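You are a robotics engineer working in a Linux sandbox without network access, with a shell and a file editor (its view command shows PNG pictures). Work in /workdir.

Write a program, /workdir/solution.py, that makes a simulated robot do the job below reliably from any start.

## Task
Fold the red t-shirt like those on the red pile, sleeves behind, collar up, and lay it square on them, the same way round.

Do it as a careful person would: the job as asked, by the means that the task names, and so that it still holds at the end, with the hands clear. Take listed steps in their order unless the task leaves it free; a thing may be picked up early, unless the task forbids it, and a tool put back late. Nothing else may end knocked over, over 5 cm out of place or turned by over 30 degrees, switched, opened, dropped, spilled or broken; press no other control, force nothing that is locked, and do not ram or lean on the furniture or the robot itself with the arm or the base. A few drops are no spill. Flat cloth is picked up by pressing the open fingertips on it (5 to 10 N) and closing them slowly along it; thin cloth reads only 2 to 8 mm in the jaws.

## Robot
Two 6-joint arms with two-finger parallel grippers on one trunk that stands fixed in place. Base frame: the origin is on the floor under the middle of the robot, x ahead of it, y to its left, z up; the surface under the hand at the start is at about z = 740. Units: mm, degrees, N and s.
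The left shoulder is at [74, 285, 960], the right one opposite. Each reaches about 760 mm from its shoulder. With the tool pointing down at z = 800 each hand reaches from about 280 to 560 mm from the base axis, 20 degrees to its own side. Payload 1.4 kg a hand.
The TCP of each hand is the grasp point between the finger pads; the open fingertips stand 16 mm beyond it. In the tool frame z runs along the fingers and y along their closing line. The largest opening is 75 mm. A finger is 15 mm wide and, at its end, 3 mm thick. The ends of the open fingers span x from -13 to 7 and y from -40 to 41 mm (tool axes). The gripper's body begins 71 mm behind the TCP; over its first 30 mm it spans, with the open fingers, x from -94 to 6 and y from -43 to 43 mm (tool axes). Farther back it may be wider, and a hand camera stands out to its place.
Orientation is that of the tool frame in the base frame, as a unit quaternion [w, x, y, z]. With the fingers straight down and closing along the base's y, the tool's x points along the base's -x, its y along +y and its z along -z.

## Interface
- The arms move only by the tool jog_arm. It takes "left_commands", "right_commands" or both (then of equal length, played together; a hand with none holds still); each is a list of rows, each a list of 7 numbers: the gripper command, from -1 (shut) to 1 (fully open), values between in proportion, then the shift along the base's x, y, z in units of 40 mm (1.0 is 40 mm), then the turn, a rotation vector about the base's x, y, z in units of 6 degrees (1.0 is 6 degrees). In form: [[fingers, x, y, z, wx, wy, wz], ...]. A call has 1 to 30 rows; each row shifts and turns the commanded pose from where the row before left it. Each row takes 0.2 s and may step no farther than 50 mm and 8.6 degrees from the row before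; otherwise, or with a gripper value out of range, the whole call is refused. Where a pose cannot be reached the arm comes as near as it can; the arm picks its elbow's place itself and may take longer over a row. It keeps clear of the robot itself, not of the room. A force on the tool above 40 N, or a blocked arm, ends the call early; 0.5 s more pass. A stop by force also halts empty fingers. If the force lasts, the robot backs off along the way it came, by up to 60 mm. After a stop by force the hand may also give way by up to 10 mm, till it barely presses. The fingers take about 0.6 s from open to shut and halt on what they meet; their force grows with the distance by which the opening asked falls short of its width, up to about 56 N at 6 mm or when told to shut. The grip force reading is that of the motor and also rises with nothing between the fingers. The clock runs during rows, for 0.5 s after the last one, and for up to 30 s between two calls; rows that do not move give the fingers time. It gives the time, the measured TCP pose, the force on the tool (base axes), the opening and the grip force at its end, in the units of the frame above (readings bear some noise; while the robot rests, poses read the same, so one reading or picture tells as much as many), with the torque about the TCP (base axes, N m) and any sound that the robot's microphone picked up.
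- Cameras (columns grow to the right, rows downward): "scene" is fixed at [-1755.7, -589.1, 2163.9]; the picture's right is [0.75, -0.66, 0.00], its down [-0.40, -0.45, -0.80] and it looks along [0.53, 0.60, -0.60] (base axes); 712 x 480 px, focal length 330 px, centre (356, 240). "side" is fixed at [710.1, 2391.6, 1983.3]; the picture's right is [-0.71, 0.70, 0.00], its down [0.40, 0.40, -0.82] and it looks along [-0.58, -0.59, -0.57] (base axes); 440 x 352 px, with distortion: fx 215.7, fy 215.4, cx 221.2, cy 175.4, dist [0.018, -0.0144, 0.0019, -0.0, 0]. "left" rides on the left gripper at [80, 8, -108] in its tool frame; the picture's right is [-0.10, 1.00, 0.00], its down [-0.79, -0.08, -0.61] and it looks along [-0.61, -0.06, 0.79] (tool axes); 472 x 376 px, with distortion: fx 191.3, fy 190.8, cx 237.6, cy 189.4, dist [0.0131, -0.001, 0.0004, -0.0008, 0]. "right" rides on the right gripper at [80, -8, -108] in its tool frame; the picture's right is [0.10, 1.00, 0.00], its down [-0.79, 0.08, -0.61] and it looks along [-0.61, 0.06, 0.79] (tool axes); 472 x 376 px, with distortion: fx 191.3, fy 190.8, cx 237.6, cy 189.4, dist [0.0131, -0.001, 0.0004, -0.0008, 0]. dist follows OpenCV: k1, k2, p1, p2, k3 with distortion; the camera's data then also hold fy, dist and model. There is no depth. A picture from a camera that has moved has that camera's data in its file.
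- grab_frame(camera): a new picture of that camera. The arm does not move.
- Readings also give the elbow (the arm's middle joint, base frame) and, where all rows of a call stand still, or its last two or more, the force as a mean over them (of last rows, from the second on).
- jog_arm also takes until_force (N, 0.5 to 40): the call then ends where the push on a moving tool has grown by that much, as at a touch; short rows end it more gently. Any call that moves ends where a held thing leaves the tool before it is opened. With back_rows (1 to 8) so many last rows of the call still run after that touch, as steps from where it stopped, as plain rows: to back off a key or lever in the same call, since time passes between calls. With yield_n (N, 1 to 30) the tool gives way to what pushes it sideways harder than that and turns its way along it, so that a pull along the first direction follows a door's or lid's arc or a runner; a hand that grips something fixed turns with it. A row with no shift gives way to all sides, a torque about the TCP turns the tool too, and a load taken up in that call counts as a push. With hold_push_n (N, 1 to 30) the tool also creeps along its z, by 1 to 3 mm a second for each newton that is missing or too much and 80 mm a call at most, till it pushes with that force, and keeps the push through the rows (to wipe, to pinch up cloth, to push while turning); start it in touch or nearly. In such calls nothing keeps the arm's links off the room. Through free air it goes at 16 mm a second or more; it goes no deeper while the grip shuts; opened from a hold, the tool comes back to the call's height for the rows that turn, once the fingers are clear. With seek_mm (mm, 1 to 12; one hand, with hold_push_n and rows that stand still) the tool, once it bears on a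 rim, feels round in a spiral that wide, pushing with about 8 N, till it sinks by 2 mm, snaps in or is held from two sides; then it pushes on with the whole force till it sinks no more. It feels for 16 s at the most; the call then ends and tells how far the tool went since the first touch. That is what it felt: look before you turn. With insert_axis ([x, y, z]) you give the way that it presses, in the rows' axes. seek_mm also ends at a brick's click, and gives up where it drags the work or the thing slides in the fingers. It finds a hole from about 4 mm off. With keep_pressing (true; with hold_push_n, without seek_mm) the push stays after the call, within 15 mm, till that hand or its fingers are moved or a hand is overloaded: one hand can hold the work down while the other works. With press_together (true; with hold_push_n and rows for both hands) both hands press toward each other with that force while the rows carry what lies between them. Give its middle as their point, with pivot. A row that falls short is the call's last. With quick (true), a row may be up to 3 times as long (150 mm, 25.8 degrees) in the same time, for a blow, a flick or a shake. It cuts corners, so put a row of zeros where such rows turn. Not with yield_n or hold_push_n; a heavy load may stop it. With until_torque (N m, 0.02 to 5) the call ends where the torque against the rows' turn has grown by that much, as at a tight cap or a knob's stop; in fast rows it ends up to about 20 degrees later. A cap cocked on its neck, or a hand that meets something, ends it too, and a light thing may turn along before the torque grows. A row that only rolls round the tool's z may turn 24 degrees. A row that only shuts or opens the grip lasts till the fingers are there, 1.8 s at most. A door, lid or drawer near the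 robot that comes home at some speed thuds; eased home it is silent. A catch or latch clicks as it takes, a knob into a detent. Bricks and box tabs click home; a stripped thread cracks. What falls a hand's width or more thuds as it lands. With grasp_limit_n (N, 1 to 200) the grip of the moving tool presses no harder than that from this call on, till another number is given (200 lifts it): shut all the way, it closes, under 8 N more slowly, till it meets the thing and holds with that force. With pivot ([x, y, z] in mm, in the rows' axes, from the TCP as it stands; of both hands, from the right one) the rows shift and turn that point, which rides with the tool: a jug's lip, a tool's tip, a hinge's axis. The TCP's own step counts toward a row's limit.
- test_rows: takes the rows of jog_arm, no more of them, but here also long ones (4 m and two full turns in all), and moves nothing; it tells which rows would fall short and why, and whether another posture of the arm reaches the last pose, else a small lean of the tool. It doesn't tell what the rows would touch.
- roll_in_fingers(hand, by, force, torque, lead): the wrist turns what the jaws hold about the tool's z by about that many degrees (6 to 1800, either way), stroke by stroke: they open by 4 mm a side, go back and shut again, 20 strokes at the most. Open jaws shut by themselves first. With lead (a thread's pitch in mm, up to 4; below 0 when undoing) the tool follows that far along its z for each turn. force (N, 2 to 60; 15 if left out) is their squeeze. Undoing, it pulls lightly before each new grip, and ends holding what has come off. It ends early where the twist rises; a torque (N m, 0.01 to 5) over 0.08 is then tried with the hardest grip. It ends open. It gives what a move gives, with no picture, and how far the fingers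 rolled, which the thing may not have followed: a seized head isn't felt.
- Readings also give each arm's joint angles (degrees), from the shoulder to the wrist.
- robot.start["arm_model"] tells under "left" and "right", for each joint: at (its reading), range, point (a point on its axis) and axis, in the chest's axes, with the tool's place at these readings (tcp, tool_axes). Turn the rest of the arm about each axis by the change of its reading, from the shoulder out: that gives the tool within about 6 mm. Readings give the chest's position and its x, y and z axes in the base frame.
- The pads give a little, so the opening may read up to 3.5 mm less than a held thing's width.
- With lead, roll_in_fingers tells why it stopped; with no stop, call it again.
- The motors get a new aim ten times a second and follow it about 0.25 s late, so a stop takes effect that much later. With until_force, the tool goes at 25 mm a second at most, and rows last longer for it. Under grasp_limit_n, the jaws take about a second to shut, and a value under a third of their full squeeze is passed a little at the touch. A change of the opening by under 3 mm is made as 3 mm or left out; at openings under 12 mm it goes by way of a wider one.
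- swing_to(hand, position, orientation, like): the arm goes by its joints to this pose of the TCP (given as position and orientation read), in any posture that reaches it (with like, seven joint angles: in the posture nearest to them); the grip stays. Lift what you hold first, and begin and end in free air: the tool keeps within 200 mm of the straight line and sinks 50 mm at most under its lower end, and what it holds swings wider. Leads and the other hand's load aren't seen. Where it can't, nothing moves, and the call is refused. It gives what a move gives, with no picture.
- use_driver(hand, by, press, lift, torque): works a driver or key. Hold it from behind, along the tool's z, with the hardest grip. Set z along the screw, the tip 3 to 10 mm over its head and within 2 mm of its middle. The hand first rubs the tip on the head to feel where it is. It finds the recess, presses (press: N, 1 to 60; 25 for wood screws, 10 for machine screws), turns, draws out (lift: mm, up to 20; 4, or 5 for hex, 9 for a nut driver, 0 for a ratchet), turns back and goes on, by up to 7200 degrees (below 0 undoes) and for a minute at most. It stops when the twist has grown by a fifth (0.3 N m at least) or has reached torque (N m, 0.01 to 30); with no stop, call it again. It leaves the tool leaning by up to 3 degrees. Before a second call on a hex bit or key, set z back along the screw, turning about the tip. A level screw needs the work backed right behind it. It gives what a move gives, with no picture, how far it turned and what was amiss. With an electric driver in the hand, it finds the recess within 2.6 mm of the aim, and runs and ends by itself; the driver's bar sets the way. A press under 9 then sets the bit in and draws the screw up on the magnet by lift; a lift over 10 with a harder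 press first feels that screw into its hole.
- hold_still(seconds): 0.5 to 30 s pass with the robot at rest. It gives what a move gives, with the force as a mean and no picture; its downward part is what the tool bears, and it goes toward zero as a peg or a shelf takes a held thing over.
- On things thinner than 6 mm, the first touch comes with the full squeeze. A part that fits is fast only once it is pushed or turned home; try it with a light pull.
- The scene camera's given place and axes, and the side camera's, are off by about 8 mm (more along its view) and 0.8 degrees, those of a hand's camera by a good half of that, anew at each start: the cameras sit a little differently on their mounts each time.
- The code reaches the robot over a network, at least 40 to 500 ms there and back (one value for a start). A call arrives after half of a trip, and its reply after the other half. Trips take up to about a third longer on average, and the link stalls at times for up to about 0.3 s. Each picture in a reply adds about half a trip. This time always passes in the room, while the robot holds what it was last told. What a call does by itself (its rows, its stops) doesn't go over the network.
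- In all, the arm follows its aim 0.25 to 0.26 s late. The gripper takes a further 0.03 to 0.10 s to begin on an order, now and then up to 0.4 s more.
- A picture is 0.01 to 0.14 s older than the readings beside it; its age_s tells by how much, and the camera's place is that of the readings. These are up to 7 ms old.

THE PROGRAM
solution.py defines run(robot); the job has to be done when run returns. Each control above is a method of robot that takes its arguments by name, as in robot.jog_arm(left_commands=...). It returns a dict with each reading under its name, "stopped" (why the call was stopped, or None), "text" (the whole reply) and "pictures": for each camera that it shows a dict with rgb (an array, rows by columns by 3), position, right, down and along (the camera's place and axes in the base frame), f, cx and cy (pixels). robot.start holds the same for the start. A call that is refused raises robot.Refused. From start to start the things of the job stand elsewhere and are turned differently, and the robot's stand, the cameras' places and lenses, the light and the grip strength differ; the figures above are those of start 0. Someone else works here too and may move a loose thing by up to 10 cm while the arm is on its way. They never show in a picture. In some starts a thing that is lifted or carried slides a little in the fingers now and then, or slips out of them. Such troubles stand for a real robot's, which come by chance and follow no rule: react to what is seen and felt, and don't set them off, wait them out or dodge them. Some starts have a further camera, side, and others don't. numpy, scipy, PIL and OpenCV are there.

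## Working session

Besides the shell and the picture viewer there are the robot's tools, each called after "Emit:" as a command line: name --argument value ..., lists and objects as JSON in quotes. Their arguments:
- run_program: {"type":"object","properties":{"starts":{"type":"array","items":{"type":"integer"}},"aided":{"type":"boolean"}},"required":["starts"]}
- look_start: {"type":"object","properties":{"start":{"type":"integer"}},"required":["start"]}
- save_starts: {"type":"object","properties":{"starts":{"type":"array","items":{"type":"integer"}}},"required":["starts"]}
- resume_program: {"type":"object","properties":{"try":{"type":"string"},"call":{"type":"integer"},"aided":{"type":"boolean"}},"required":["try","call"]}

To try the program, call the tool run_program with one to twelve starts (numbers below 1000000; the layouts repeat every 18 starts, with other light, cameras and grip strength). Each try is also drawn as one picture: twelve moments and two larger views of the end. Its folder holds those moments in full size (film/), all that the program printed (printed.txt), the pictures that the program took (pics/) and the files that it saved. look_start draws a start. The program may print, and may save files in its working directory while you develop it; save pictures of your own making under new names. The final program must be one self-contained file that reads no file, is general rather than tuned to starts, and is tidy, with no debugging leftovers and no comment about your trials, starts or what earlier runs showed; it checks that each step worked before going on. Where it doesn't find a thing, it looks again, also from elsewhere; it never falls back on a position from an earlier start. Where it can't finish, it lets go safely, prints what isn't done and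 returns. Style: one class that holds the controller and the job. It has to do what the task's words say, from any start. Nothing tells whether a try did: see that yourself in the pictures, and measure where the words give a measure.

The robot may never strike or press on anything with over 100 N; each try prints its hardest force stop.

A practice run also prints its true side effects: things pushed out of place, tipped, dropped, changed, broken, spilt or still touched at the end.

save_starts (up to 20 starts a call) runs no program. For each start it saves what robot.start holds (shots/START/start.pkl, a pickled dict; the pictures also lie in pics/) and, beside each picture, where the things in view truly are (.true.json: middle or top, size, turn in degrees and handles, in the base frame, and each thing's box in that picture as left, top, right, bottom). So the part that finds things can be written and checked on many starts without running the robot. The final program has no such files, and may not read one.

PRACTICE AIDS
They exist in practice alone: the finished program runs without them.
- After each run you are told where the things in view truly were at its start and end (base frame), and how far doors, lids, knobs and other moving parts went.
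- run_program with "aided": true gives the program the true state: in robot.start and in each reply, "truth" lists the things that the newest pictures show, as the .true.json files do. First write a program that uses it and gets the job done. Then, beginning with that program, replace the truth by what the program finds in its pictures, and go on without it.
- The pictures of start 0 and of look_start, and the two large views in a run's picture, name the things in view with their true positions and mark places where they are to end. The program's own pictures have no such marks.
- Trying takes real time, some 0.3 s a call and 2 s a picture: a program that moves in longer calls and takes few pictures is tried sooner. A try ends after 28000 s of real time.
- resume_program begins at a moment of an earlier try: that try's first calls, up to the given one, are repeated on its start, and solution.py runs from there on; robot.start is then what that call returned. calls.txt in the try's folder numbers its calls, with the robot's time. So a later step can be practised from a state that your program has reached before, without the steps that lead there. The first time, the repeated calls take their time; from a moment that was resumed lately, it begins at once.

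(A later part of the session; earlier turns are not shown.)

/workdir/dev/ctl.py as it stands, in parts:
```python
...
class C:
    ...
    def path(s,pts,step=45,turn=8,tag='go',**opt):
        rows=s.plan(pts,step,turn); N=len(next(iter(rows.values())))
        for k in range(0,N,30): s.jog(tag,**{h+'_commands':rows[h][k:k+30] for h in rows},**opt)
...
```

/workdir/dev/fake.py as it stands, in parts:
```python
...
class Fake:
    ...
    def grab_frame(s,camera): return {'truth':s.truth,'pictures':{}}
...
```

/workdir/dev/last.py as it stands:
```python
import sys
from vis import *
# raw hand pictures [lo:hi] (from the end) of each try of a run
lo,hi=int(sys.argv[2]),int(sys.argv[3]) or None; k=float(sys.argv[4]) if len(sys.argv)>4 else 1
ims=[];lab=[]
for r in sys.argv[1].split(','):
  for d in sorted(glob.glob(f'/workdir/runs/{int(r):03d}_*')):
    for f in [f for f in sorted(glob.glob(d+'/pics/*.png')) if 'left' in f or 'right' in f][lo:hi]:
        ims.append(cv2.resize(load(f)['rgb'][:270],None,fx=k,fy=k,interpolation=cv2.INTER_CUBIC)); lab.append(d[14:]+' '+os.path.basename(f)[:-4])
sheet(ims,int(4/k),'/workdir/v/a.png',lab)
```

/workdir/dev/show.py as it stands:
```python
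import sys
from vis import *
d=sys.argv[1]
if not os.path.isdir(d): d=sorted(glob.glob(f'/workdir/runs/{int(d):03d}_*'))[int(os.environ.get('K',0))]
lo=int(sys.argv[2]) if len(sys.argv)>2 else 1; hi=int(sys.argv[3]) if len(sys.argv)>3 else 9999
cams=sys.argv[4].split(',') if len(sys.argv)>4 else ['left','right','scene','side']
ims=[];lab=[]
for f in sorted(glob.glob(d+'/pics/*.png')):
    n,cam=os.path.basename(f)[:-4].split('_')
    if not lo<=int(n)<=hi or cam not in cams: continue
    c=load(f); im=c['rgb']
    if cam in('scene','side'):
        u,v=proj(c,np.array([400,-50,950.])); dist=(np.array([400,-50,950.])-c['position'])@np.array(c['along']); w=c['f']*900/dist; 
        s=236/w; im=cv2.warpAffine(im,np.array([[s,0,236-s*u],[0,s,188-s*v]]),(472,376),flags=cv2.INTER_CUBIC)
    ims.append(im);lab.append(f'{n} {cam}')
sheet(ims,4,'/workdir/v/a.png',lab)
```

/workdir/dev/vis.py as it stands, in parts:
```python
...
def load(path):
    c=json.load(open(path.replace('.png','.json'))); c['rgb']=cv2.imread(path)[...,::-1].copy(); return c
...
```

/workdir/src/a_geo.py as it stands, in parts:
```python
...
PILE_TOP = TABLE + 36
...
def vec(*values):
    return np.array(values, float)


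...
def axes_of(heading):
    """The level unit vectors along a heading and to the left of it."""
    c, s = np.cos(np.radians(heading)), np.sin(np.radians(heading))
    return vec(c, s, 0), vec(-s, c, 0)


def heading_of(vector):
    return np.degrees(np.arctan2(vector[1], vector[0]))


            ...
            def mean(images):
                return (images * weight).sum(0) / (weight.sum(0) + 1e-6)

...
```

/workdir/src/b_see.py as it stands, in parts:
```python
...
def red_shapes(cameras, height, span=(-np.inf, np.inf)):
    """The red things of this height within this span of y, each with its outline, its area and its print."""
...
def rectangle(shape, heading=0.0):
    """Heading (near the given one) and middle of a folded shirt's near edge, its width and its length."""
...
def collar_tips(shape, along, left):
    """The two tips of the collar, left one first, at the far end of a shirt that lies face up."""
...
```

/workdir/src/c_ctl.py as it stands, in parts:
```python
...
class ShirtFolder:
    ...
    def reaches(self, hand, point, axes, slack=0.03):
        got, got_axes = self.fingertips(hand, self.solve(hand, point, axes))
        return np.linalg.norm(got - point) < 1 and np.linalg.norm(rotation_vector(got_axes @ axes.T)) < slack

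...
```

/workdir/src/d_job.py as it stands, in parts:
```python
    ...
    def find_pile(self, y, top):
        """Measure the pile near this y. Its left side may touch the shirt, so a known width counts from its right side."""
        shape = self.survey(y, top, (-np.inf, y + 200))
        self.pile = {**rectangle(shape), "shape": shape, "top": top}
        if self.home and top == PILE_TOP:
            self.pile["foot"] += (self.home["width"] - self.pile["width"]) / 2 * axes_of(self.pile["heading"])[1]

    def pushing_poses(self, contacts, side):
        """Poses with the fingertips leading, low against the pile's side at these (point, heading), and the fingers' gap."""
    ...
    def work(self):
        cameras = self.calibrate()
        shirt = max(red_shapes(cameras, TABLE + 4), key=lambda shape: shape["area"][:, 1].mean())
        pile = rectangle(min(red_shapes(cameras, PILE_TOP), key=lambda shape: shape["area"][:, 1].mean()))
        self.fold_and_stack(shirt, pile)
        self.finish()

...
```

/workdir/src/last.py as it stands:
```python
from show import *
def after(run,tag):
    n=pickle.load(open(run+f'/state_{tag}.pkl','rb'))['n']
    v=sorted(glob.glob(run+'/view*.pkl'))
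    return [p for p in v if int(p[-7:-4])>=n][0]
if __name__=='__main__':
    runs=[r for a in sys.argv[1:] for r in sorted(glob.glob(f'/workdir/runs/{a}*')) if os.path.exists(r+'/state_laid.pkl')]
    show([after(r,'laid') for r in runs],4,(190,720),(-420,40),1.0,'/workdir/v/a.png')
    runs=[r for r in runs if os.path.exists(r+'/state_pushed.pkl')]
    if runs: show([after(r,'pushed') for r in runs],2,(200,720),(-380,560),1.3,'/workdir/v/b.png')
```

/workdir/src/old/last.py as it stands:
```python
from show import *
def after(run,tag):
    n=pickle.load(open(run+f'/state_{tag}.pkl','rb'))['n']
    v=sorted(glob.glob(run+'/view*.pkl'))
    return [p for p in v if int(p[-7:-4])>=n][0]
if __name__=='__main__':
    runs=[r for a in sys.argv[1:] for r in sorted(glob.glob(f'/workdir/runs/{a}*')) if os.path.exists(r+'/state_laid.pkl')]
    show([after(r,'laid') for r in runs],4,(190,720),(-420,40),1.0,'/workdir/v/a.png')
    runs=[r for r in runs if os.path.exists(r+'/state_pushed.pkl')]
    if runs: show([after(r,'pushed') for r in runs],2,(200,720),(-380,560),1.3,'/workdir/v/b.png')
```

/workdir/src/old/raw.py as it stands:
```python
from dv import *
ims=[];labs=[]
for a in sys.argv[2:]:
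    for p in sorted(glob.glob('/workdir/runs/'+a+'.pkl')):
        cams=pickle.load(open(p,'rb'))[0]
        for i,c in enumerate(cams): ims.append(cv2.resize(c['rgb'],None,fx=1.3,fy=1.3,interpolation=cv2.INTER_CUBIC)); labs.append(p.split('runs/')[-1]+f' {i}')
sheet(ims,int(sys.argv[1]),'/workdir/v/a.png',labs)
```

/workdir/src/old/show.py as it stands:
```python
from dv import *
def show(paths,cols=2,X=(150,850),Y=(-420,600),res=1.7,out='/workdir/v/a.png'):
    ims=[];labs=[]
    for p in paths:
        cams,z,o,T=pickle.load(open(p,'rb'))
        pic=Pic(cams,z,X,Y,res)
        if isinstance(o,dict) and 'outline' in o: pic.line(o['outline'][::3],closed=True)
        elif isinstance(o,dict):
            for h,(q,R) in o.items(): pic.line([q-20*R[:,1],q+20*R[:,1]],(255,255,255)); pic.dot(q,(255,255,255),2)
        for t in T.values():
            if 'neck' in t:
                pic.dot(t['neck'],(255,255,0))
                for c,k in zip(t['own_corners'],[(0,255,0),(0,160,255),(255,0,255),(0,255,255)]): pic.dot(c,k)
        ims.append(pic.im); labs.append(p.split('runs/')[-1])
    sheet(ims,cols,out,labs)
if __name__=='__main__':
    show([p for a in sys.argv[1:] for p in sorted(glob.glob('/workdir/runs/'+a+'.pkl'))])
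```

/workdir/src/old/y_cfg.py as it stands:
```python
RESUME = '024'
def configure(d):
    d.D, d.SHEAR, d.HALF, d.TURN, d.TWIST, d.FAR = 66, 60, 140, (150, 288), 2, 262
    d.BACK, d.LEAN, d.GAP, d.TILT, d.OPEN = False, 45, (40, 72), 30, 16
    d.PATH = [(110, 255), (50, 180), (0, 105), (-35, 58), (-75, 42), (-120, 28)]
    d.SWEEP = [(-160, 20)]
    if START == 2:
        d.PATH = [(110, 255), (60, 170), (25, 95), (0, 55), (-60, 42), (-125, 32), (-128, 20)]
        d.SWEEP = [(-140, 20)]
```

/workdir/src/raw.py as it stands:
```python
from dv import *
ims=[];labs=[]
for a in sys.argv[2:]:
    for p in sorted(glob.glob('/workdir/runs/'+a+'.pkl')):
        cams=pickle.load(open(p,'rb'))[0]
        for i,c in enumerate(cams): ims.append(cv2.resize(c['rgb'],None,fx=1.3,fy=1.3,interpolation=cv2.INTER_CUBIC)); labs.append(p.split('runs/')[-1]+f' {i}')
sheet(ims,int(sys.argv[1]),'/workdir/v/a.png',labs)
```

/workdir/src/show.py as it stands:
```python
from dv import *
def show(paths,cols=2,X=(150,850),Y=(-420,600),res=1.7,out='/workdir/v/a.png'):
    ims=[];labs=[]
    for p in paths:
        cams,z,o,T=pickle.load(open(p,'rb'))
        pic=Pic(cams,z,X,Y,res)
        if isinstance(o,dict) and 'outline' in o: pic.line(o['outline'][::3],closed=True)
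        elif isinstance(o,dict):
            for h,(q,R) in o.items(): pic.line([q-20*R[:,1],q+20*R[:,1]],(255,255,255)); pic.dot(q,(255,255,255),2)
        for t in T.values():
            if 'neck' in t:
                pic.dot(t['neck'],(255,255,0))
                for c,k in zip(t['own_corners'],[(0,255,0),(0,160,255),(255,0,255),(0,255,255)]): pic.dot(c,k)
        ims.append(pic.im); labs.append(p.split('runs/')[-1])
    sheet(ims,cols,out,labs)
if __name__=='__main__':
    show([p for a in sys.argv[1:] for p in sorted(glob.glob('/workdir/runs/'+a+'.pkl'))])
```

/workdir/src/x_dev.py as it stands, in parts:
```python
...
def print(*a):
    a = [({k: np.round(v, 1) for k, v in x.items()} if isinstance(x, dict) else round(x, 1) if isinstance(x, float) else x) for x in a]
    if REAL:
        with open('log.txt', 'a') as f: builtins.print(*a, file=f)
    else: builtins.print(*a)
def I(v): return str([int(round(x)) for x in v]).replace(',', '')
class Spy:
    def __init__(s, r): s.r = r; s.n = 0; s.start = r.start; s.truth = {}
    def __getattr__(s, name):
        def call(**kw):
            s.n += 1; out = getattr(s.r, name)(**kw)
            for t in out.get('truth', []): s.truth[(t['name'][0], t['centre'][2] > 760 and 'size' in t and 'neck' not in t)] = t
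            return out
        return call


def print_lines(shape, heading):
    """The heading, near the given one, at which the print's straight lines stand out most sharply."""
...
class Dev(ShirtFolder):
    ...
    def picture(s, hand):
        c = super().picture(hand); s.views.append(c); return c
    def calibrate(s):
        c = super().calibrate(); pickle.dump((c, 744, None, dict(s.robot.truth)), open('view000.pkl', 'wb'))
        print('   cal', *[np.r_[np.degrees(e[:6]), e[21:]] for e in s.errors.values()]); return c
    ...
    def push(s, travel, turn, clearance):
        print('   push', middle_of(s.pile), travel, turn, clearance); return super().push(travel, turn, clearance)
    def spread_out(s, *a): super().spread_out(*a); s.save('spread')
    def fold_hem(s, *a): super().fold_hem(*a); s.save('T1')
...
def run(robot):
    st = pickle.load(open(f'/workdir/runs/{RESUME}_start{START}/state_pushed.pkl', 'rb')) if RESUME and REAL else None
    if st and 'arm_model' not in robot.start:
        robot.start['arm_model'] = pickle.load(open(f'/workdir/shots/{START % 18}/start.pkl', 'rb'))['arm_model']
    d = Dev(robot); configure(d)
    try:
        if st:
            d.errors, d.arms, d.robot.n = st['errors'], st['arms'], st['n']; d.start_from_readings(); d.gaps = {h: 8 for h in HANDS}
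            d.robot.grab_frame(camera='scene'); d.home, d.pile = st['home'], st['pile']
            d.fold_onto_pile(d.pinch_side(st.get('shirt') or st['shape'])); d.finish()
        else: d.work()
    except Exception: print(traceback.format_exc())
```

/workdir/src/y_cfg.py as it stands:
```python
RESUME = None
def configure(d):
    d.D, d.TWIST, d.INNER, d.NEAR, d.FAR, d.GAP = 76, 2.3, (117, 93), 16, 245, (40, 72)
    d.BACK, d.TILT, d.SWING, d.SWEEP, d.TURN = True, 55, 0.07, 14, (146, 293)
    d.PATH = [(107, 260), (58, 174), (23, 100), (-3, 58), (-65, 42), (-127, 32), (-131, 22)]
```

View /workdir/v/a.png

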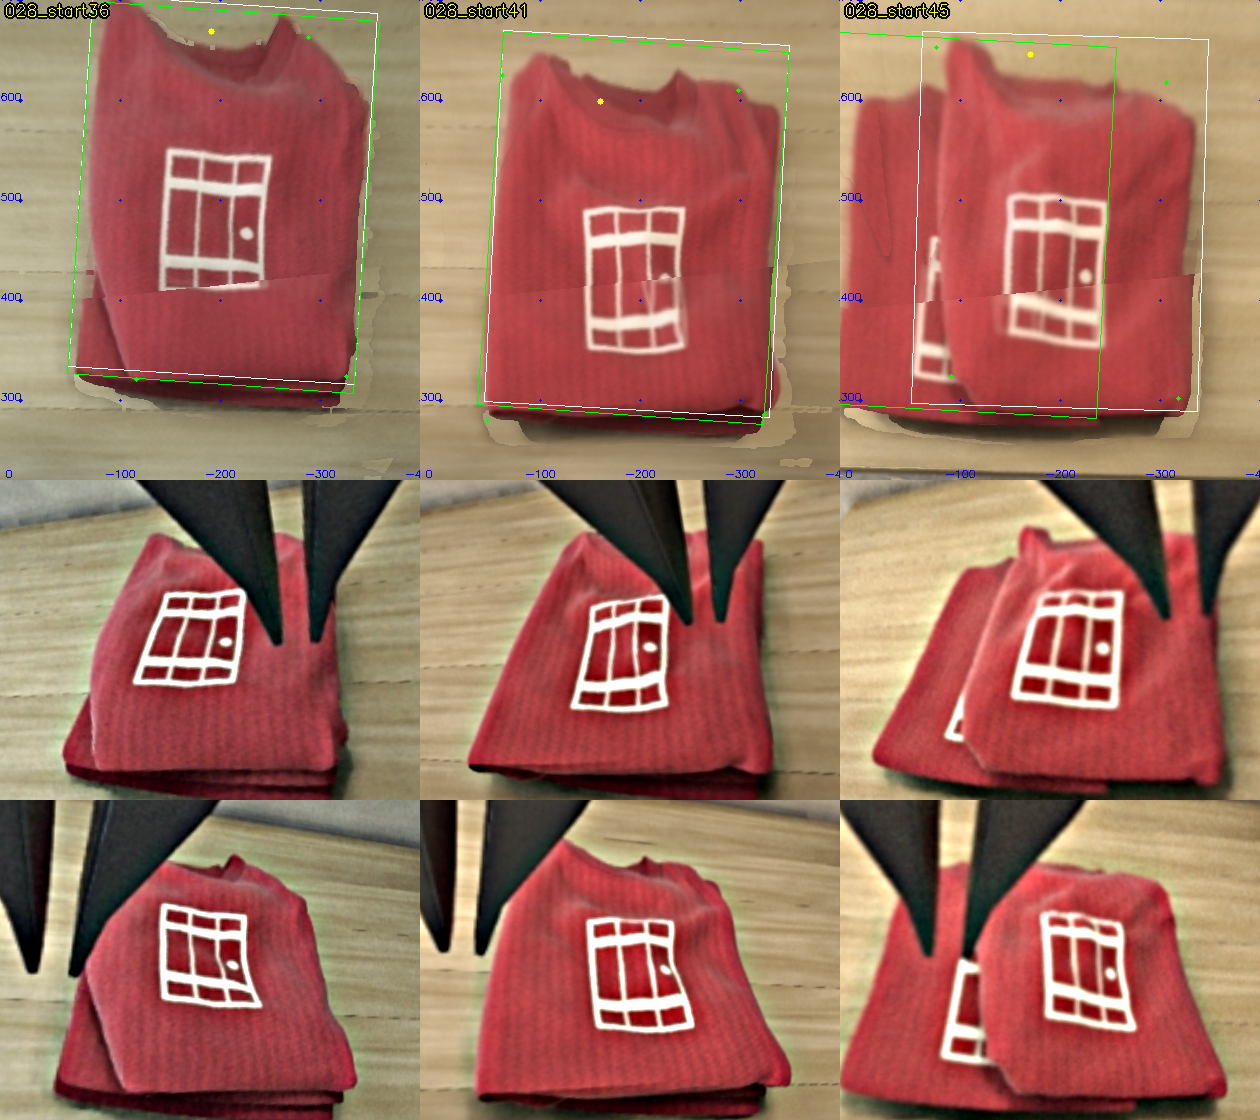

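```bash
cd /workdir/src; for n in 36 41; do grep -v "^   view0[789]\|push \|^#[789]. " ../runs/028_start$n/log.txt | sed -n '/saved spread/,/saved laid/p' | cut -c1-200; grep -m1 REL ../runs/028_start$n/log.txt; done; python3 - <<'E'
from show import *
from last import after
R=sorted(glob.glob('/workdir/runs/028*'))
show([after(r,'spread') for r in R]+[after(r,'T1') for r in R],4,(190,760),(-220,540),1.65,'/workdir/v/b.png')
E
```

```text
== saved spread 34
   view041 spread {'heading': -3.2, 'foot': array([241.9,  77. ,   0. ]), 'width': 443.2, 'length': 504.6} [551 69 742][314 278 769] [247 -134 753] [684 -177 741] [714 301 751] open 0.6 top 786.0 ('[4
   pinch at [458 266 740][90 0] [474 -144 740][90 0]
#45 418s t94.1 l[461 264 741] e[2 -2 13] w39.6 r[477 -144 736] e[3 0 8] w40.0
#46 464s t98.8 l[466 263 741] e[8 -3 16] w2.5 r[480 -143 736] e[6 1 11] w3.2
#47 507s t102.8 l[538 400 1144] e[-2 -3 -6] w2.5 r[539 -2 1142] e[-1 2 -8] w2.9
#48 515s t103.9 l[538 407 1145] e[-2 -2 -4] w2.5 r[540 -5 1140] e[0 5 -10] w2.9
#49 523s t104.9 l[538 410 1147] e[-2 -4 -3] w2.5 r[539 -12 1141] e[-1 4 -8] w2.9
#50 532s t105.9 l[538 415 1143] e[-2 -5 -6] w2.5 r[538 -17 1140] e[-2 5 -9] w2.9
#51 541s t107.0 l[539 419 1146] e[-2 -7 -3] w2.5 r[538 -21 1140] e[-2 7 -10] w2.9
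== hang 51
   truth [529 184 803] [500 445 867] [479 -6 853] [551 -46 916] [547 459 895]
#53 627s t117.0 l[342 452 798] e[42 -6 46] w2.2 r[302 20 797] e[41 0 46] w2.9
#54 643s t118.6 l[305 458 755] e[5 -1 3] w2.2 r[266 26 757] e[5 5 5] w2.9
== saved T1 55
   view062 halved {'heading': -5.3, 'foot': array([270.1, 223.1,   0. ]), 'width': 490.9, 'length': 365.9} [625 198 742][555 455 722] [527 5 742] [436 -20 741] [525 458 645] open 0.5 top 773.0 ('[495 
   view069 heap {'heading': 0.2, 'foot': array([ 312.7, -559.7,    0. ]), 'width': 266.2, 'length': 339.1} [625 198 742][555 455 722] [527 5 742] [436 -20 741] [525 458 645] open 0.5 top 773.0 ('[495 
   view103 halved {'heading': -3.6, 'foot': array([268.9, 220.6,   0. ]), 'width': 490.5, 'length': 369.3} [625 198 742][555 455 722] [527 5 742] [436 -20 741] [525 458 645] open 0.5 top 773.0 ('[503 
== saved pushed 103
   collar [[641.9 268.7]
 [621.7 125.4]] axis -7.2 weft -3.0 warp -7.5
   pinch at [494 81 743][-7 24]
#107 810s t218.3 r[496 80 741] e[1 -1 10] w72.4
#108 932s t233.4 r[501 87 741] e[6 6 13] w6.5
#109 951s t235.3 r[498 89 751] e[-3 3 -2] w6.5
#110 970s t237.3 l[266 109 811] e[1 0 2] w39.6
   pinch at [265 108 740][-2 0]
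#111 986s t238.9 l[270 106 744] e[4 -2 15] w39.6
#112 1092s t246.9 l[269 103 743] e[3 -4 18] w5.0
#113 1161s t252.8 l[392 8 1328] e[4 2 -8] w1.8 r[606 -67 1300] e[1 4 -12] w6.5
#114 1169s t253.8 l[389 8 1326] e[6 -1 -10] w1.8 r[608 -69 1307] e[-3 4 -5] w6.5
#115 1178s t254.8 l[386 11 1326] e[8 -1 -10] w1.8 r[611 -67 1308] e[-6 7 -4] w6.5
== hang 115
   truth [687 -121 1206] [632 -90 931] [638 -95 1271] [594 -81 1157] [614 -12 858]
#117 1270s t264.5 l[362 -51 1074] e[0 -4 -1] w1.8 r[603 -60 1050] e[-3 0 -5] w6.1
#118 1281s t265.6 l[363 -49 1073] e[0 -2 -1] w1.8 r[603 -60 1050] e[-3 0 -5] w6.1
== reverse 118
   truth [681 -86 920] [592 -243 797] [635 -84 1000] [580 -96 895] [575 -247 781]
#122 1380s t273.6 l[332 -321 807] e[5 1 3] w1.8 r[564 -314 802] e[0 0 -1] w5.0
== down 122
   truth [668 -191 781] [587 -240 781] [596 -249 797] [566 -159 798] [574 -248 780]
== saved laid 126
   REL corners [-170 -135] [166 -74] [182 130] [-188 74] neck [165 24] own [86 -31] [97 -38] [61 48] [75 -40]
== saved spread 34
   view041 spread {'heading': -2.3, 'foot': array([242. ,  79.7,   0. ]), 'width': 437.1, 'length': 497.3} [546 75 742][317 288 751] [228 -143 763] [615 -155 742] [688 304 751] open 0.58 top 792.0 ('[
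   pinch at [469 271 740][90 0] [485 -136 740][90 0]
#45 426s t93.2 l[470 270 738] e[2 -1 11] w39.6 r[489 -135 741] e[4 1 13] w40.0
#46 502s t102.0 l[475 269 739] e[6 -2 13] w2.5 r[491 -135 741] e[6 1 16] w2.5
#47 548s t106.2 l[537 401 1149] e[-3 -1 0] w2.5 r[539 -2 1138] e[0 1 -11] w2.5
#48 556s t107.1 l[536 406 1148] e[-4 -2 -2] w2.5 r[538 -5 1139] e[-1 3 -11] w2.5
#49 563s t108.0 l[537 412 1147] e[-2 -2 -3] w2.5 r[538 -13 1139] e[-1 2 -11] w2.5
#50 573s t109.3 l[538 417 1144] e[-2 -3 -5] w2.5 r[538 -18 1139] e[-1 3 -10] w2.5
#51 581s t110.5 l[537 424 1144] e[-3 -3 -6] w2.5 r[537 -23 1138] e[-2 4 -11] w2.5
#52 587s t111.4 l[538 427 1146] e[-3 -5 -4] w2.5 r[538 -28 1139] e[-2 5 -10] w2.5
#53 592s t112.3 l[538 432 1146] e[-2 -6 -4] w2.5 r[537 -32 1139] e[-2 7 -11] w2.5
== hang 53
   truth [522 209 799] [493 448 848] [476 3 858] [531 -28 897] [570 471 902]
#55 673s t122.1 l[341 463 799] e[41 -7 47] w2.5 r[303 8 796] e[43 0 44] w2.5
#56 687s t123.6 l[304 469 755] e[4 -2 3] w2.5 r[266 16 756] e[6 6 4] w2.5
== saved T1 57
   view064 halved {'heading': -4.6, 'foot': array([275. , 223.9,   0. ]), 'width': 479.3, 'length': 364.2} [620 222 743][577 460 725] [506 34 741] [486 -12 741] [511 464 623] open 0.5 top 764.0 ('[413
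   view105 halved {'heading': -3.6, 'foot': array([275.1, 223.2,   0. ]), 'width': 477.8, 'length': 365.5} [620 222 743][577 460 725] [506 34 742] [484 -8 741] [511 464 623] open 0.49 top 764.0 ('[472
== saved pushed 105
   collar [[645.2 285.6]
 [633.8 141.9]] axis -4.3 weft -2.5 warp -5.0
   pinch at [507 91 744][-4 30]
#109 858s t217.5 r[513 93 750] e[6 3 18] w71.6
#110 948s t227.9 r[518 99 749] e[10 9 20] w7.6
#111 967s t229.8 r[516 104 760] e[-2 4 -1] w7.2
#112 987s t231.9 l[276 109 812] e[-2 2 2] w39.6
   pinch at [278 107 740][1 0]
#113 1002s t233.5 l[279 106 741] e[0 -1 13] w40.0
#114 1043s t236.4 l[279 102 741] e[1 -3 16] w3.6
#115 1116s t241.9 l[364 16 1326] e[7 2 -10] w3.2 r[580 -52 1305] e[-3 12 -8] w7.6
#116 1127s t242.8 l[361 15 1323] e[9 0 -13] w3.2 r[579 -55 1313] e[-9 11 0] w7.6
== hang 116
   truth [652 -86 1207] [623 -44 957] [607 -58 1240] [541 -57 1131] [552 16 857]
#118 1217s t251.8 l[330 -42 1073] e[-1 0 -2] w2.9 r[562 -52 1053] e[-2 0 -1] w7.2
#119 1226s t252.8 l[330 -42 1073] e[-1 0 -2] w2.9 r[562 -52 1052] e[-2 1 -1] w7.2
== reverse 119
   truth [638 -39 916] [565 -176 781] [585 -48 963] [517 -71 864] [478 -218 783]
#123 1317s t260.2 l[298 -314 807] e[2 4 3] w2.9 r[528 -304 805] e[1 3 0] w6.8
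== down 123
   truth [599 -161 781] [566 -175 781] [543 -216 803] [501 -127 788] [478 -218 780]
== saved laid 127
   REL corners [-176 -144] [145 -95] [143 141] [-202 132] neck [124 42] own [91 25] [73 -17] [24 68] [8 -25]
```

View /workdir/v/b.png

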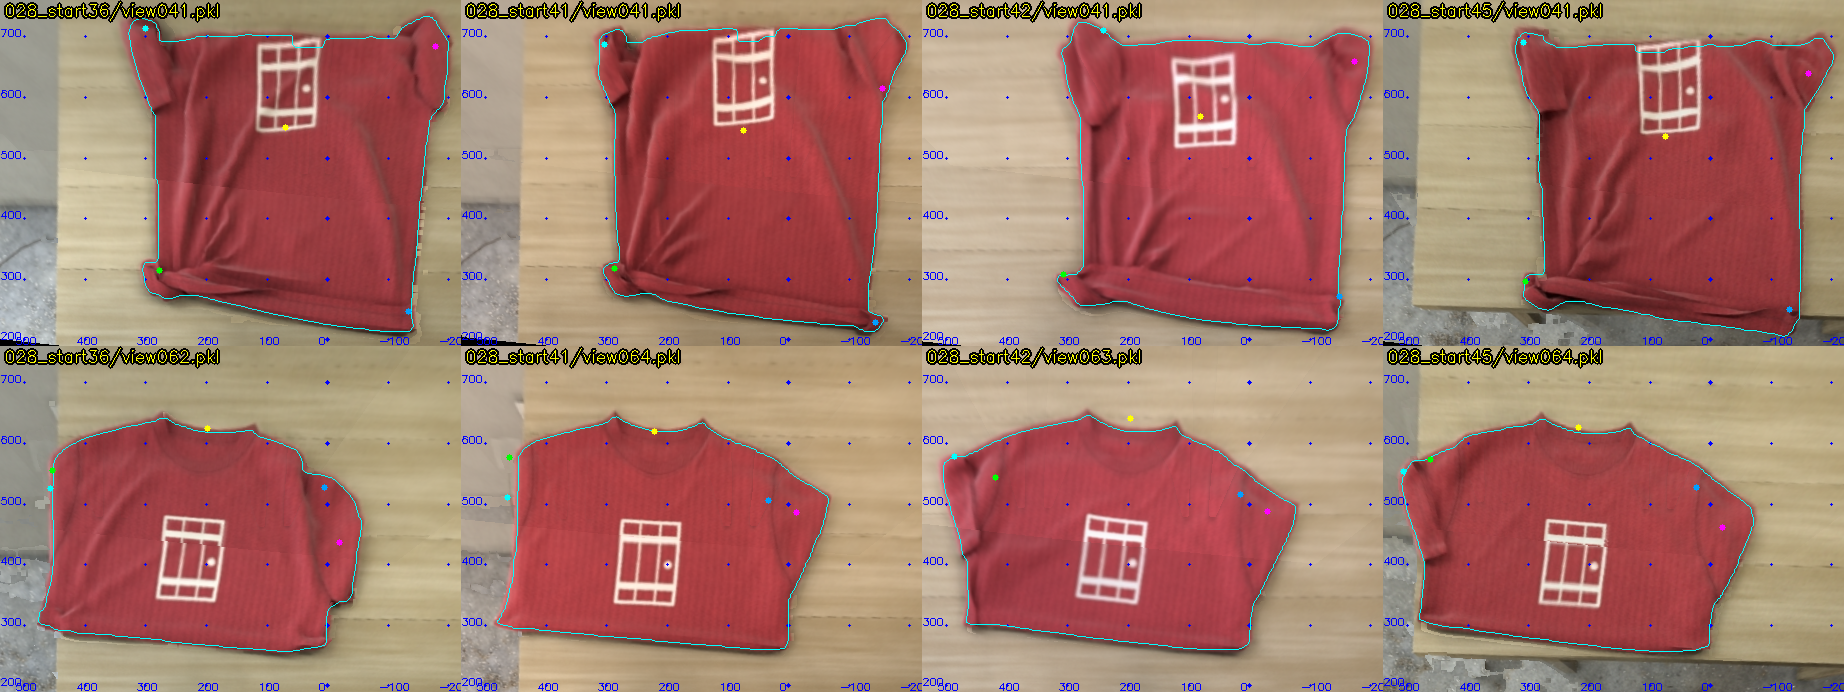

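```bash
cd /workdir/src; python3 raw.py 4 '028_start36/mark*' '028_start41/mark*' '028_start45/mark*'; python3 - <<'E'
import cv2
a=cv2.imread('/workdir/v/a.png'); cv2.imwrite('/workdir/v/a.png',cv2.resize(a,None,fx=.77,fy=.77,interpolation=cv2.INTER_AREA))
E
```

```text
(no output)
```

View /workdir/v/a.png

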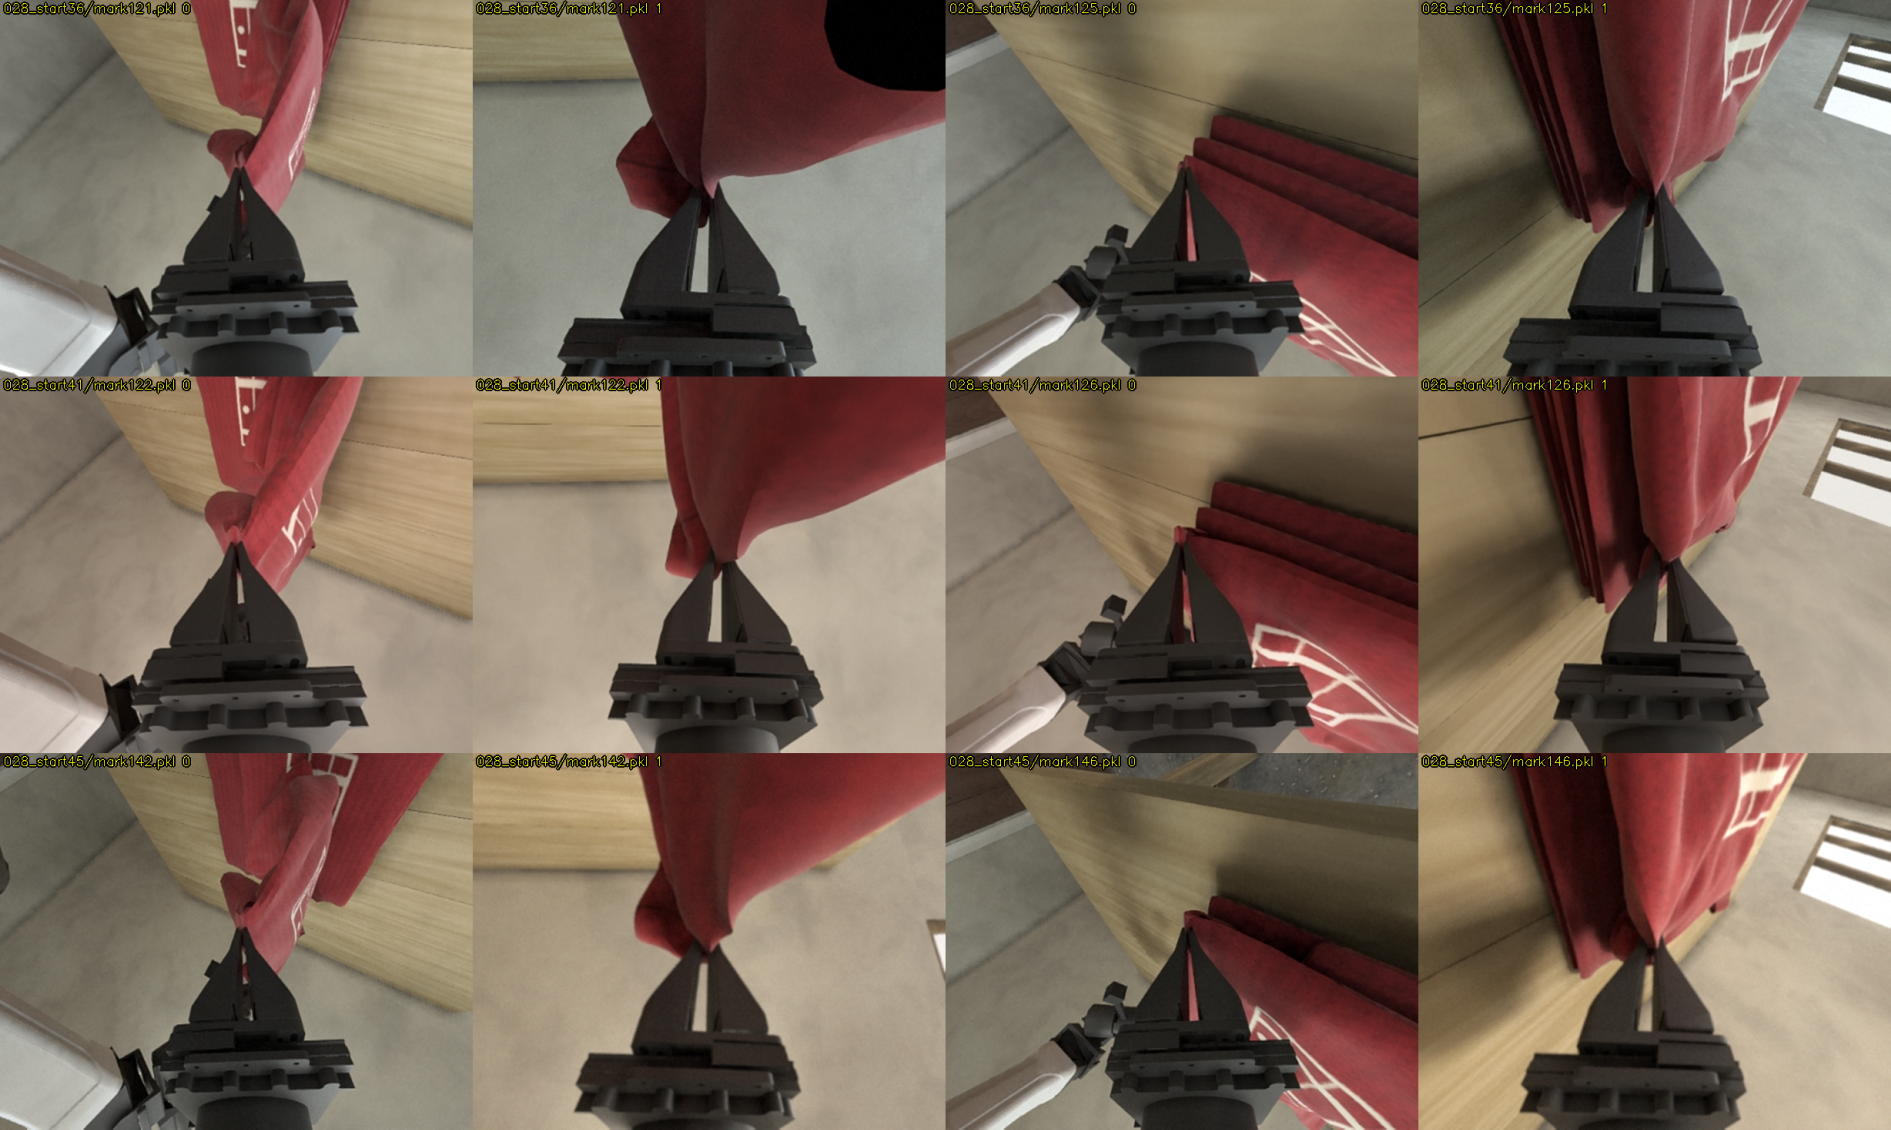

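```bash
cd /workdir/src; cat > reg.py <<'E'
from dv import *
import re
exec(open('print_lines.txt').read())
for r in sorted(glob.glob('/workdir/runs/02[2-9]*')+glob.glob('/workdir/runs/0[3-9]*')):
    if not os.path.exists(r+'/state_T1.pkl'): continue
    n1,n2=(pickle.load(open(r+f'/state_{t}.pkl','rb'))['n'] for t in ('spread','T1'))
    V=[(int(p[-7:-4]),pickle.load(open(p,'rb'))) for p in sorted(glob.glob(r+'/view*.pkl'))]
    sp=[v for n,v in V if n1<n<n2][-1]; hv=[v for n,v in V if n>n2 and v[1]==750]
    if not hv: continue
    hv=hv[0]; s=max(red_shapes(sp[0],745),key=lambda s:s['area'][:,1].mean()); h=hv[2]
    log=open(r+'/log.txt').read().split('saved spread')[1].split('saved T1')[0]
    m=[x for x in re.findall(r'l\[(\d+) (-?\d+) 7[34]\d\] e\S+ \S+ \S+ w(\S+) r\[(\d+) (-?\d+)',log) if float(x[2])<12][0]; m=[float(x) for x in m]
    tw=np.degrees(np.arctan2(m[3]-m[0],m[1]-m[4]))
    box=rectangle(h); al,le=axes_of(box['heading']); tips=collar_tips(h,al,le); ch=h['print'].mean(0)
    near=h['outline'][((h['outline']-box['foot'][:2])@al[:2]<25)&(abs((h['outline']-ch)@le[:2])<170)]
    fold=-np.degrees(np.arctan(np.polyfit(near[:,1],near[:,0],1)[0]))
    ax=heading_of(tips.mean(0)-ch) if tips is not None else np.nan
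    tl=heading_of(tips[0]-tips[1])-90 if tips is not None else np.nan
    k=np.array(hv[3][('r',False)]['own_corners']) if hv[3] else np.zeros((4,3)); nk=np.array(hv[3][('r',False)]['neck']) if hv[3] else np.zeros(3); a2,l2=axes_of(fold)
    ks=np.array(sp[3][('r',False)]['own_corners']) if sp[3] else np.zeros((4,3))
    o=s['outline']; pm=s['print'].mean(0); far=o[(o[:,0]>600)&(abs(o[:,1]-pm[1])<150)&(abs(o[:,1]-pm[1])>65)]
    print(r[14:].ljust(13),'weft %4.1f warp %4.1f farline %4.1f | twist %4.1f | fold %4.1f axis-fold %4.1f tips-fold %4.1f weft-fold %4.1f warp-fold %4.1f len %3.0f| hem u %3.0f %3.0f  m %3.0f %4.0f'%(print_lines(s,90)-90,print_lines(s,0),-np.degrees(np.arctan(np.polyfit(far[:,1],far[:,0],1)[0])),tw,fold,ax-fold,tl-fold,print_lines(h,90)-90-fold,print_lines(h,0)-fold,box['length'],*((k[:2]-nk)@a2+box['length']-18),*((k[:2]-nk)@l2)))
E
python3 reg.py
```

```text
022_start0    weft  7.5 warp -0.5 farline -0.6 | twist  4.0 | fold  0.4 axis-fold -3.4 tips-fold -3.7 weft-fold -2.9 warp-fold -4.9 len 360| hem u 268 247  m 236 -157
022_start10   weft  9.5 warp  1.0 farline  2.1 | twist  4.4 | fold  0.2 axis-fold  0.6 tips-fold -2.6 weft-fold -0.2 warp-fold -1.7 len 341| hem u 233 273  m 224 -185
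022_start3    weft  5.5 warp  1.5 farline -0.3 | twist  3.0 | fold -0.1 axis-fold  0.0 tips-fold -0.0 weft-fold  1.1 warp-fold -2.9 len 362| hem u 232 227  m 245 -194
022_start9    weft  4.0 warp  0.0 farline -0.8 | twist  1.4 | fold -0.3 axis-fold -1.1 tips-fold -0.5 weft-fold  0.3 warp-fold -2.2 len 381| hem u 247 274  m 268 -180
023_start2    weft  6.0 warp  1.5 farline  1.3 | twist  0.5 | fold  0.5 axis-fold  3.9 tips-fold  0.3 weft-fold  2.5 warp-fold  2.5 len 359| hem u 273 270  m 200 -235
024_start2    weft  5.5 warp  2.5 farline  0.5 | twist  3.2 | fold -5.0 axis-fold -1.0 tips-fold -1.5 weft-fold -0.0 warp-fold -1.5 len 347| hem u 290 253  m 256 -144
024_start5    weft  5.5 warp  0.5 farline  6.4 | twist  2.1 | fold -5.9 axis-fold  1.7 tips-fold  0.3 weft-fold  3.4 warp-fold  0.9 len 349| hem u 292 289  m 236 -212
024_start7    weft  8.5 warp  1.0 farline -2.9 | twist  2.8 | fold -5.3 axis-fold -1.6 tips-fold -3.3 weft-fold -0.2 warp-fold -2.2 len 350| hem u 252 308  m 264 -207
024_start9    weft  7.5 warp  0.0 farline -0.2 | twist  2.8 | fold -4.5 axis-fold -3.0 tips-fold -3.4 weft-fold -2.5 warp-fold -4.5 len 393| hem u 308 342  m 275 -189
028_start36   weft  6.5 warp  0.0 farline -0.6 | twist  2.0 | fold -5.5 axis-fold -1.2 tips-fold -2.4 weft-fold  0.5 warp-fold -2.0 len 366| hem u 254 269  m 249 -201
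028_start41   weft  5.5 warp  0.5 farline  1.5 | twist  2.3 | fold -5.1 axis-fold  0.9 tips-fold  1.1 weft-fold  2.6 warp-fold  0.1 len 364| hem u 282 249  m 233 -197
028_start42   weft  4.0 warp  2.0 farline  0.1 | twist  1.6 | fold -6.8 axis-fold -0.8 tips-fold -0.4 weft-fold -0.7 warp-fold -0.7 len 365| hem u 223 243  m 211 -194
028_start45   weft  5.5 warp  0.5 farline  0.4 | twist  1.5 | fold -6.8 axis-fold  2.3 tips-fold  0.9 weft-fold  1.8 warp-fold  0.8 len 362| hem u 263 269  m 235 -205
```

```bash
cd /workdir/src; python3 - <<'E'
s=open('x_dev.py').read()
s=s.replace("    def __getattr__(s, name):\n","    def __getattr__(s, name):\n        if name == 'Refused': return s.r.Refused\n")
s=s.replace("""    def spread_out(s, *a)""","""    def pushing_poses(s, *a):
        out = super().pushing_poses(*a)
        if out: R = out[0][1][1]; print('   tool z', R[:, 2] * 100, 'gap', out[1], 'from', out[0][0][0], 'reach', ''.join(str(int(s.reaches('right', *p))) for p in out[0]))
        return out
    def spread_out(s, *a)""")
s=s.replace("        else: d.work()","        elif TEST: TEST(d)\n        else: d.work()")
open('x_dev.py','w').write(s)
E
cp y_cfg.py y_full.py; cat >> y_cfg.py <<'E'
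def TEST(d):
    cameras = d.calibrate()
    pile = rectangle(min(red_shapes(cameras, PILE_TOP), key=lambda shape: shape["area"][:, 1].mean()))
    d.find_pile(pile['foot'][1], PILE_TOP); d.home = d.pile
    move = d.move
    def slow(*stops, **kw):
        if len(stops) < 6: return move(*stops, **kw)
        for st in stops:
            move(st); d.robot.grab_frame(camera='scene'); print('      ', np.array(d.state['right_force']), *[(I(t['centre']), t['yaw'] + 90) for t in d.robot.truth.values() if 'yaw' in t])
            if st is stops[2]: d.views = []; d.picture('right'); pickle.dump((d.views, 0, None, {}), open(f'mark{d.robot.n:03d}.pkl', 'wb'))
    d.move = slow
    for travel in (vec(-50, 165, 0), vec(-35, 90, 0)):
        d.push(travel, 0, 190); d.find_pile(d.pile['foot'][1] + travel[1], PILE_TOP)
E
echo "TEST = None" >> y_full.py; sh ../mk
```

```text
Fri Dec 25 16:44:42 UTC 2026
```

Emit:
run_program --starts '[45,9]' --aided true

```text
start 45: the program ran to its end; ended at 90 s after 75 calls; force stops 0; side effects: shirt pile was pushed out of place; shirt pile was pushed out of place; picture: runs/029_start45/film.png
truly, at the start (base frame, mm): red t-shirt middle [493.0, -38.0, 756.0], its own corners (two of the hem, then the upper outer ends) [[562.0, 346.0, 743.0], [637.0, -15.0, 742.0], [613.0, -142.0, 741.0], [531.0, -199.0, 741.0]], the middle of its top edge [316.0, -201.0, 746.0], 32% lying open
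truly, at the end (base frame, mm): red t-shirt middle [488.0, -28.0, 756.0], its own corners (two of the hem, then the upper outer ends) [[562.0, 346.0, 743.0], [637.0, -15.0, 742.0], [610.0, -138.0, 741.0], [517.0, -182.0, 741.0]], the middle of its top edge [298.0, -161.0, 745.0], 30% lying open; folded red t-shirt middle [519.0, -303.0, 769.0], turned -89.0 degrees; folded red t-shirt middle [528.0, -374.0, 749.0], turned -93.0 degrees

start 9: the program ran to its end; ended at 87 s after 75 calls; force stops 0; side effects: shirt pile was pushed out of place; shirt pile was pushed out of place; picture: runs/029_start9/film.png
truly, at the start (base frame, mm): red t-shirt middle [493.0, -38.0, 756.0], its own corners (two of the hem, then the upper outer ends) [[562.0, 346.0, 743.0], [637.0, -15.0, 742.0], [613.0, -142.0, 741.0], [531.0, -199.0, 741.0]], the middle of its top edge [316.0, -201.0, 746.0], 32% lying open; folded red t-shirt middle [561.0, -520.0, 769.0], turned -91.0 degrees; folded red t-shirt middle [567.0, -519.0, 749.0], turned -94.0 degrees
truly, at the end (base frame, mm): red t-shirt middle [486.0, -26.0, 756.0], its own corners (two of the hem, then the upper outer ends) [[562.0, 346.0, 743.0], [636.0, -16.0, 742.0], [609.0, -135.0, 741.0], [513.0, -175.0, 741.0]], the middle of its top edge [294.0, -151.0, 745.0], 30% lying open; folded red t-shirt middle [515.0, -296.0, 769.0], turned -89.0 degrees; folded red t-shirt middle [534.0, -378.0, 749.0], turned -92.0 degrees
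```

```bash
cd /workdir/src; cut -c1-200 ../runs/029_start45/log.txt; cut -c1-200 ../runs/029_start9/log.txt | tail -18;  python3 raw.py 2 '029*/mark*'
```

```text
   cal [ 1.4 -0.1 -0.  -1.2  0.4 -0.9  8.4 -2.4 -4.2] [-1.5  0.2  0.6  1.  -1.3  2.2  3.4  2.9  3. ]
   view025 heap {'heading': -4.1, 'foot': array([ 361.9, -519.9,    0. ]), 'width': 264.4, 'length': 333.1} [316 -201 746][562 346 743] [637 -15 742] [613 -142 741] [531 -199 741] open 0.32 top 799.0 
   push [ 545.5 -533.2    0. ] [-50. 165.   0.] 0 190
   tool z [ 74.3  -3.  -66.9] gap 14.0 from [ 584.9 -733.5  747.9] reach 0111111
#26 65s t42.8 r[586 -737 748] e[0 -1 -1] w13.0
#27 67s t44.2 r[586 -697 745] e[-1 -3 -3] w13.0
       [ 4.6 -7.2 -2.8] ('[561 -520 769]', -1.0) ('[567 -519 749]', -4.0)
#29 70s t45.9 r[581 -654 763] e[5 -18 16] w13.0
       [ 5.4 -6.  -0.1] ('[558 -496 769]', -1.0) ('[565 -509 749]', -4.0)
#31 75s t47.5 r[569 -613 764] e[5 -18 16] w13.0
       [ 5.3 -6.2 -2. ] ('[552 -456 769]', -1.0) ('[563 -497 749]', -4.0)
#34 80s t49.2 r[559 -573 764] e[8 -19 16] w13.0
       [ 2.8 -3.1  0.9] ('[547 -417 769]', -1.0) ('[561 -482 749]', -3.0)
#36 87s t50.8 r[549 -530 763] e[10 -18 16] w13.0
       [-0.7 -2.5  2. ] ('[544 -375 769]', -3.0) ('[560 -471 749]', -3.0)
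#38 93s t52.0 l[260 331 1000] e[0 1 0] w8.1 r[549 -530 763] e[10 -18 16] w13.0
       [ 0.2 -2.9  0.9] ('[544 -375 769]', -3.0) ('[560 -471 749]', -3.0)
#40 100s t53.4 r[546 -539 763] e[9 5 15] w13.0
       [-1.9  2.7  1.9] ('[544 -374 769]', -3.0) ('[560 -472 749]', -3.0)
       [-0.9  1.6 -2.5] ('[544 -374 769]', -3.0) ('[560 -472 749]', -3.0)
   view050 halved {'heading': -2.6, 'foot': array([ 360.6, -390.8,    0. ]), 'width': 395.9, 'length': 320.0} [316 -201 745][562 346 743] [637 -15 742] [613 -142 741] [531 -199 741] open 0.32 top 799.
   push [ 541.4 -464.9    0. ] [-35.  90.   0.] 0 190
   tool z [ 59.    4.4 -80.6] gap 14.0 from [ 594.3 -664.5  747. ] reach 0111111
#51 124s t69.9 r[596 -667 749] e[1 -1 1] w13.3
#52 128s t71.2 r[595 -629 744] e[-1 -4 -3] w13.3
       [ 5.1 -6.4 -2.4] ('[544 -372 769]', -3.0) ('[560 -470 749]', -3.0)
#54 141s t72.8 r[592 -600 753] e[4 -15 7] w13.3
       [ 4.1 -5.1 -1.3] ('[537 -348 769]', -1.0) ('[555 -443 753]', -2.0)
#56 156s t74.1 r[580 -574 746] e[1 -12 -1] w13.3
       [ 3.7 -4.8 -1.3] ('[527 -324 769]', -1.0) ('[544 -417 749]', -2.0)
#59 170s t75.6 r[571 -551 746] e[1 -11 -1] w13.3
       [ 0.4 -1.6  0.6] ('[520 -306 769]', 0.0) ('[536 -395 750]', -2.0)
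#61 179s t77.0 r[562 -529 745] e[1 -12 -1] w13.3
       [ 6.2 -7.  -4. ] ('[519 -302 769]', 1.0) ('[529 -374 749]', -3.0)
#63 185s t78.2 l[260 331 1000] e[0 1 0] w8.1 r[562 -529 745] e[1 -12 -2] w13.3
       [ 0.9 -2.2 -0.8] ('[519 -302 769]', 1.0) ('[529 -374 749]', -3.0)
#65 188s t79.5 r[560 -548 749] e[0 2 2] w13.3
       [-3.4  2.9  1.9] ('[519 -303 769]', 1.0) ('[528 -374 749]', -3.0)
       [ 1.2 -1.3 -1.5] ('[519 -303 769]', 1.0) ('[528 -374 749]', -3.0)
   view075 heap {'heading': -2.2, 'foot': array([ 330.8, -333.1,    0. ]), 'width': 338.7, 'length': 328.7} [298 -161 745][562 346 743] [637 -15 742] [610 -138 741] [517 -182 741] open 0.3 top 804.0 (
   tool z [ 59.    4.7 -80.6] gap 14.0 from [ 594.  -664.8  747. ] reach 0111111
#51 121s t68.3 r[597 -667 753] e[2 0 5] w13.1
#52 125s t69.5 r[595 -631 745] e[0 -6 -2] w13.1
       [-1.9  0.3 -0.9] ('[542 -373 769]', -3.0) ('[561 -473 749]', -3.0)
#54 137s t71.0 r[591 -599 753] e[3 -14 6] w13.1
       [ 4.8 -5.8 -1.9] ('[535 -348 769]', -2.0) ('[557 -444 754]', -1.0)
#56 153s t72.2 r[580 -576 747] e[1 -13 0] w12.9
       [ 3.6 -5.4 -0.7] ('[526 -325 769]', -1.0) ('[548 -419 749]', -1.0)
#59 167s t73.5 r[571 -554 747] e[1 -14 0] w13.1
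       [ 5.3 -5.6 -2.3] ('[519 -307 769]', 0.0) ('[540 -398 749]', -2.0)
#61 179s t74.7 r[563 -533 748] e[3 -15 1] w13.1
       [ 1.3 -4.2 -0.8] ('[515 -296 769]', 1.0) ('[534 -378 749]', -2.0)
#63 186s t75.9 l[260 331 1000] e[-1 1 0] w7.4 r[563 -533 747] e[3 -15 1] w13.1
       [ 0.9 -2.7  0.3] ('[515 -296 769]', 1.0) ('[534 -378 749]', -2.0)
#65 189s t77.1 r[561 -550 749] e[1 0 2] w13.1
       [-4.   3.4  1.7] ('[515 -296 769]', 1.0) ('[534 -378 749]', -2.0)
       [ 1.   0.6 -2.5] ('[515 -296 769]', 1.0) ('[534 -378 749]', -2.0)
   view075 heap {'heading': -1.3, 'foot': array([ 331.1, -337.5,    0. ]), 'width': 341.0, 'length': 327.6} [294 -151 745][562 346 743] [636 -16 742] [609 -135 741] [513 -175 741] open 0.3 top 805.0 (
```

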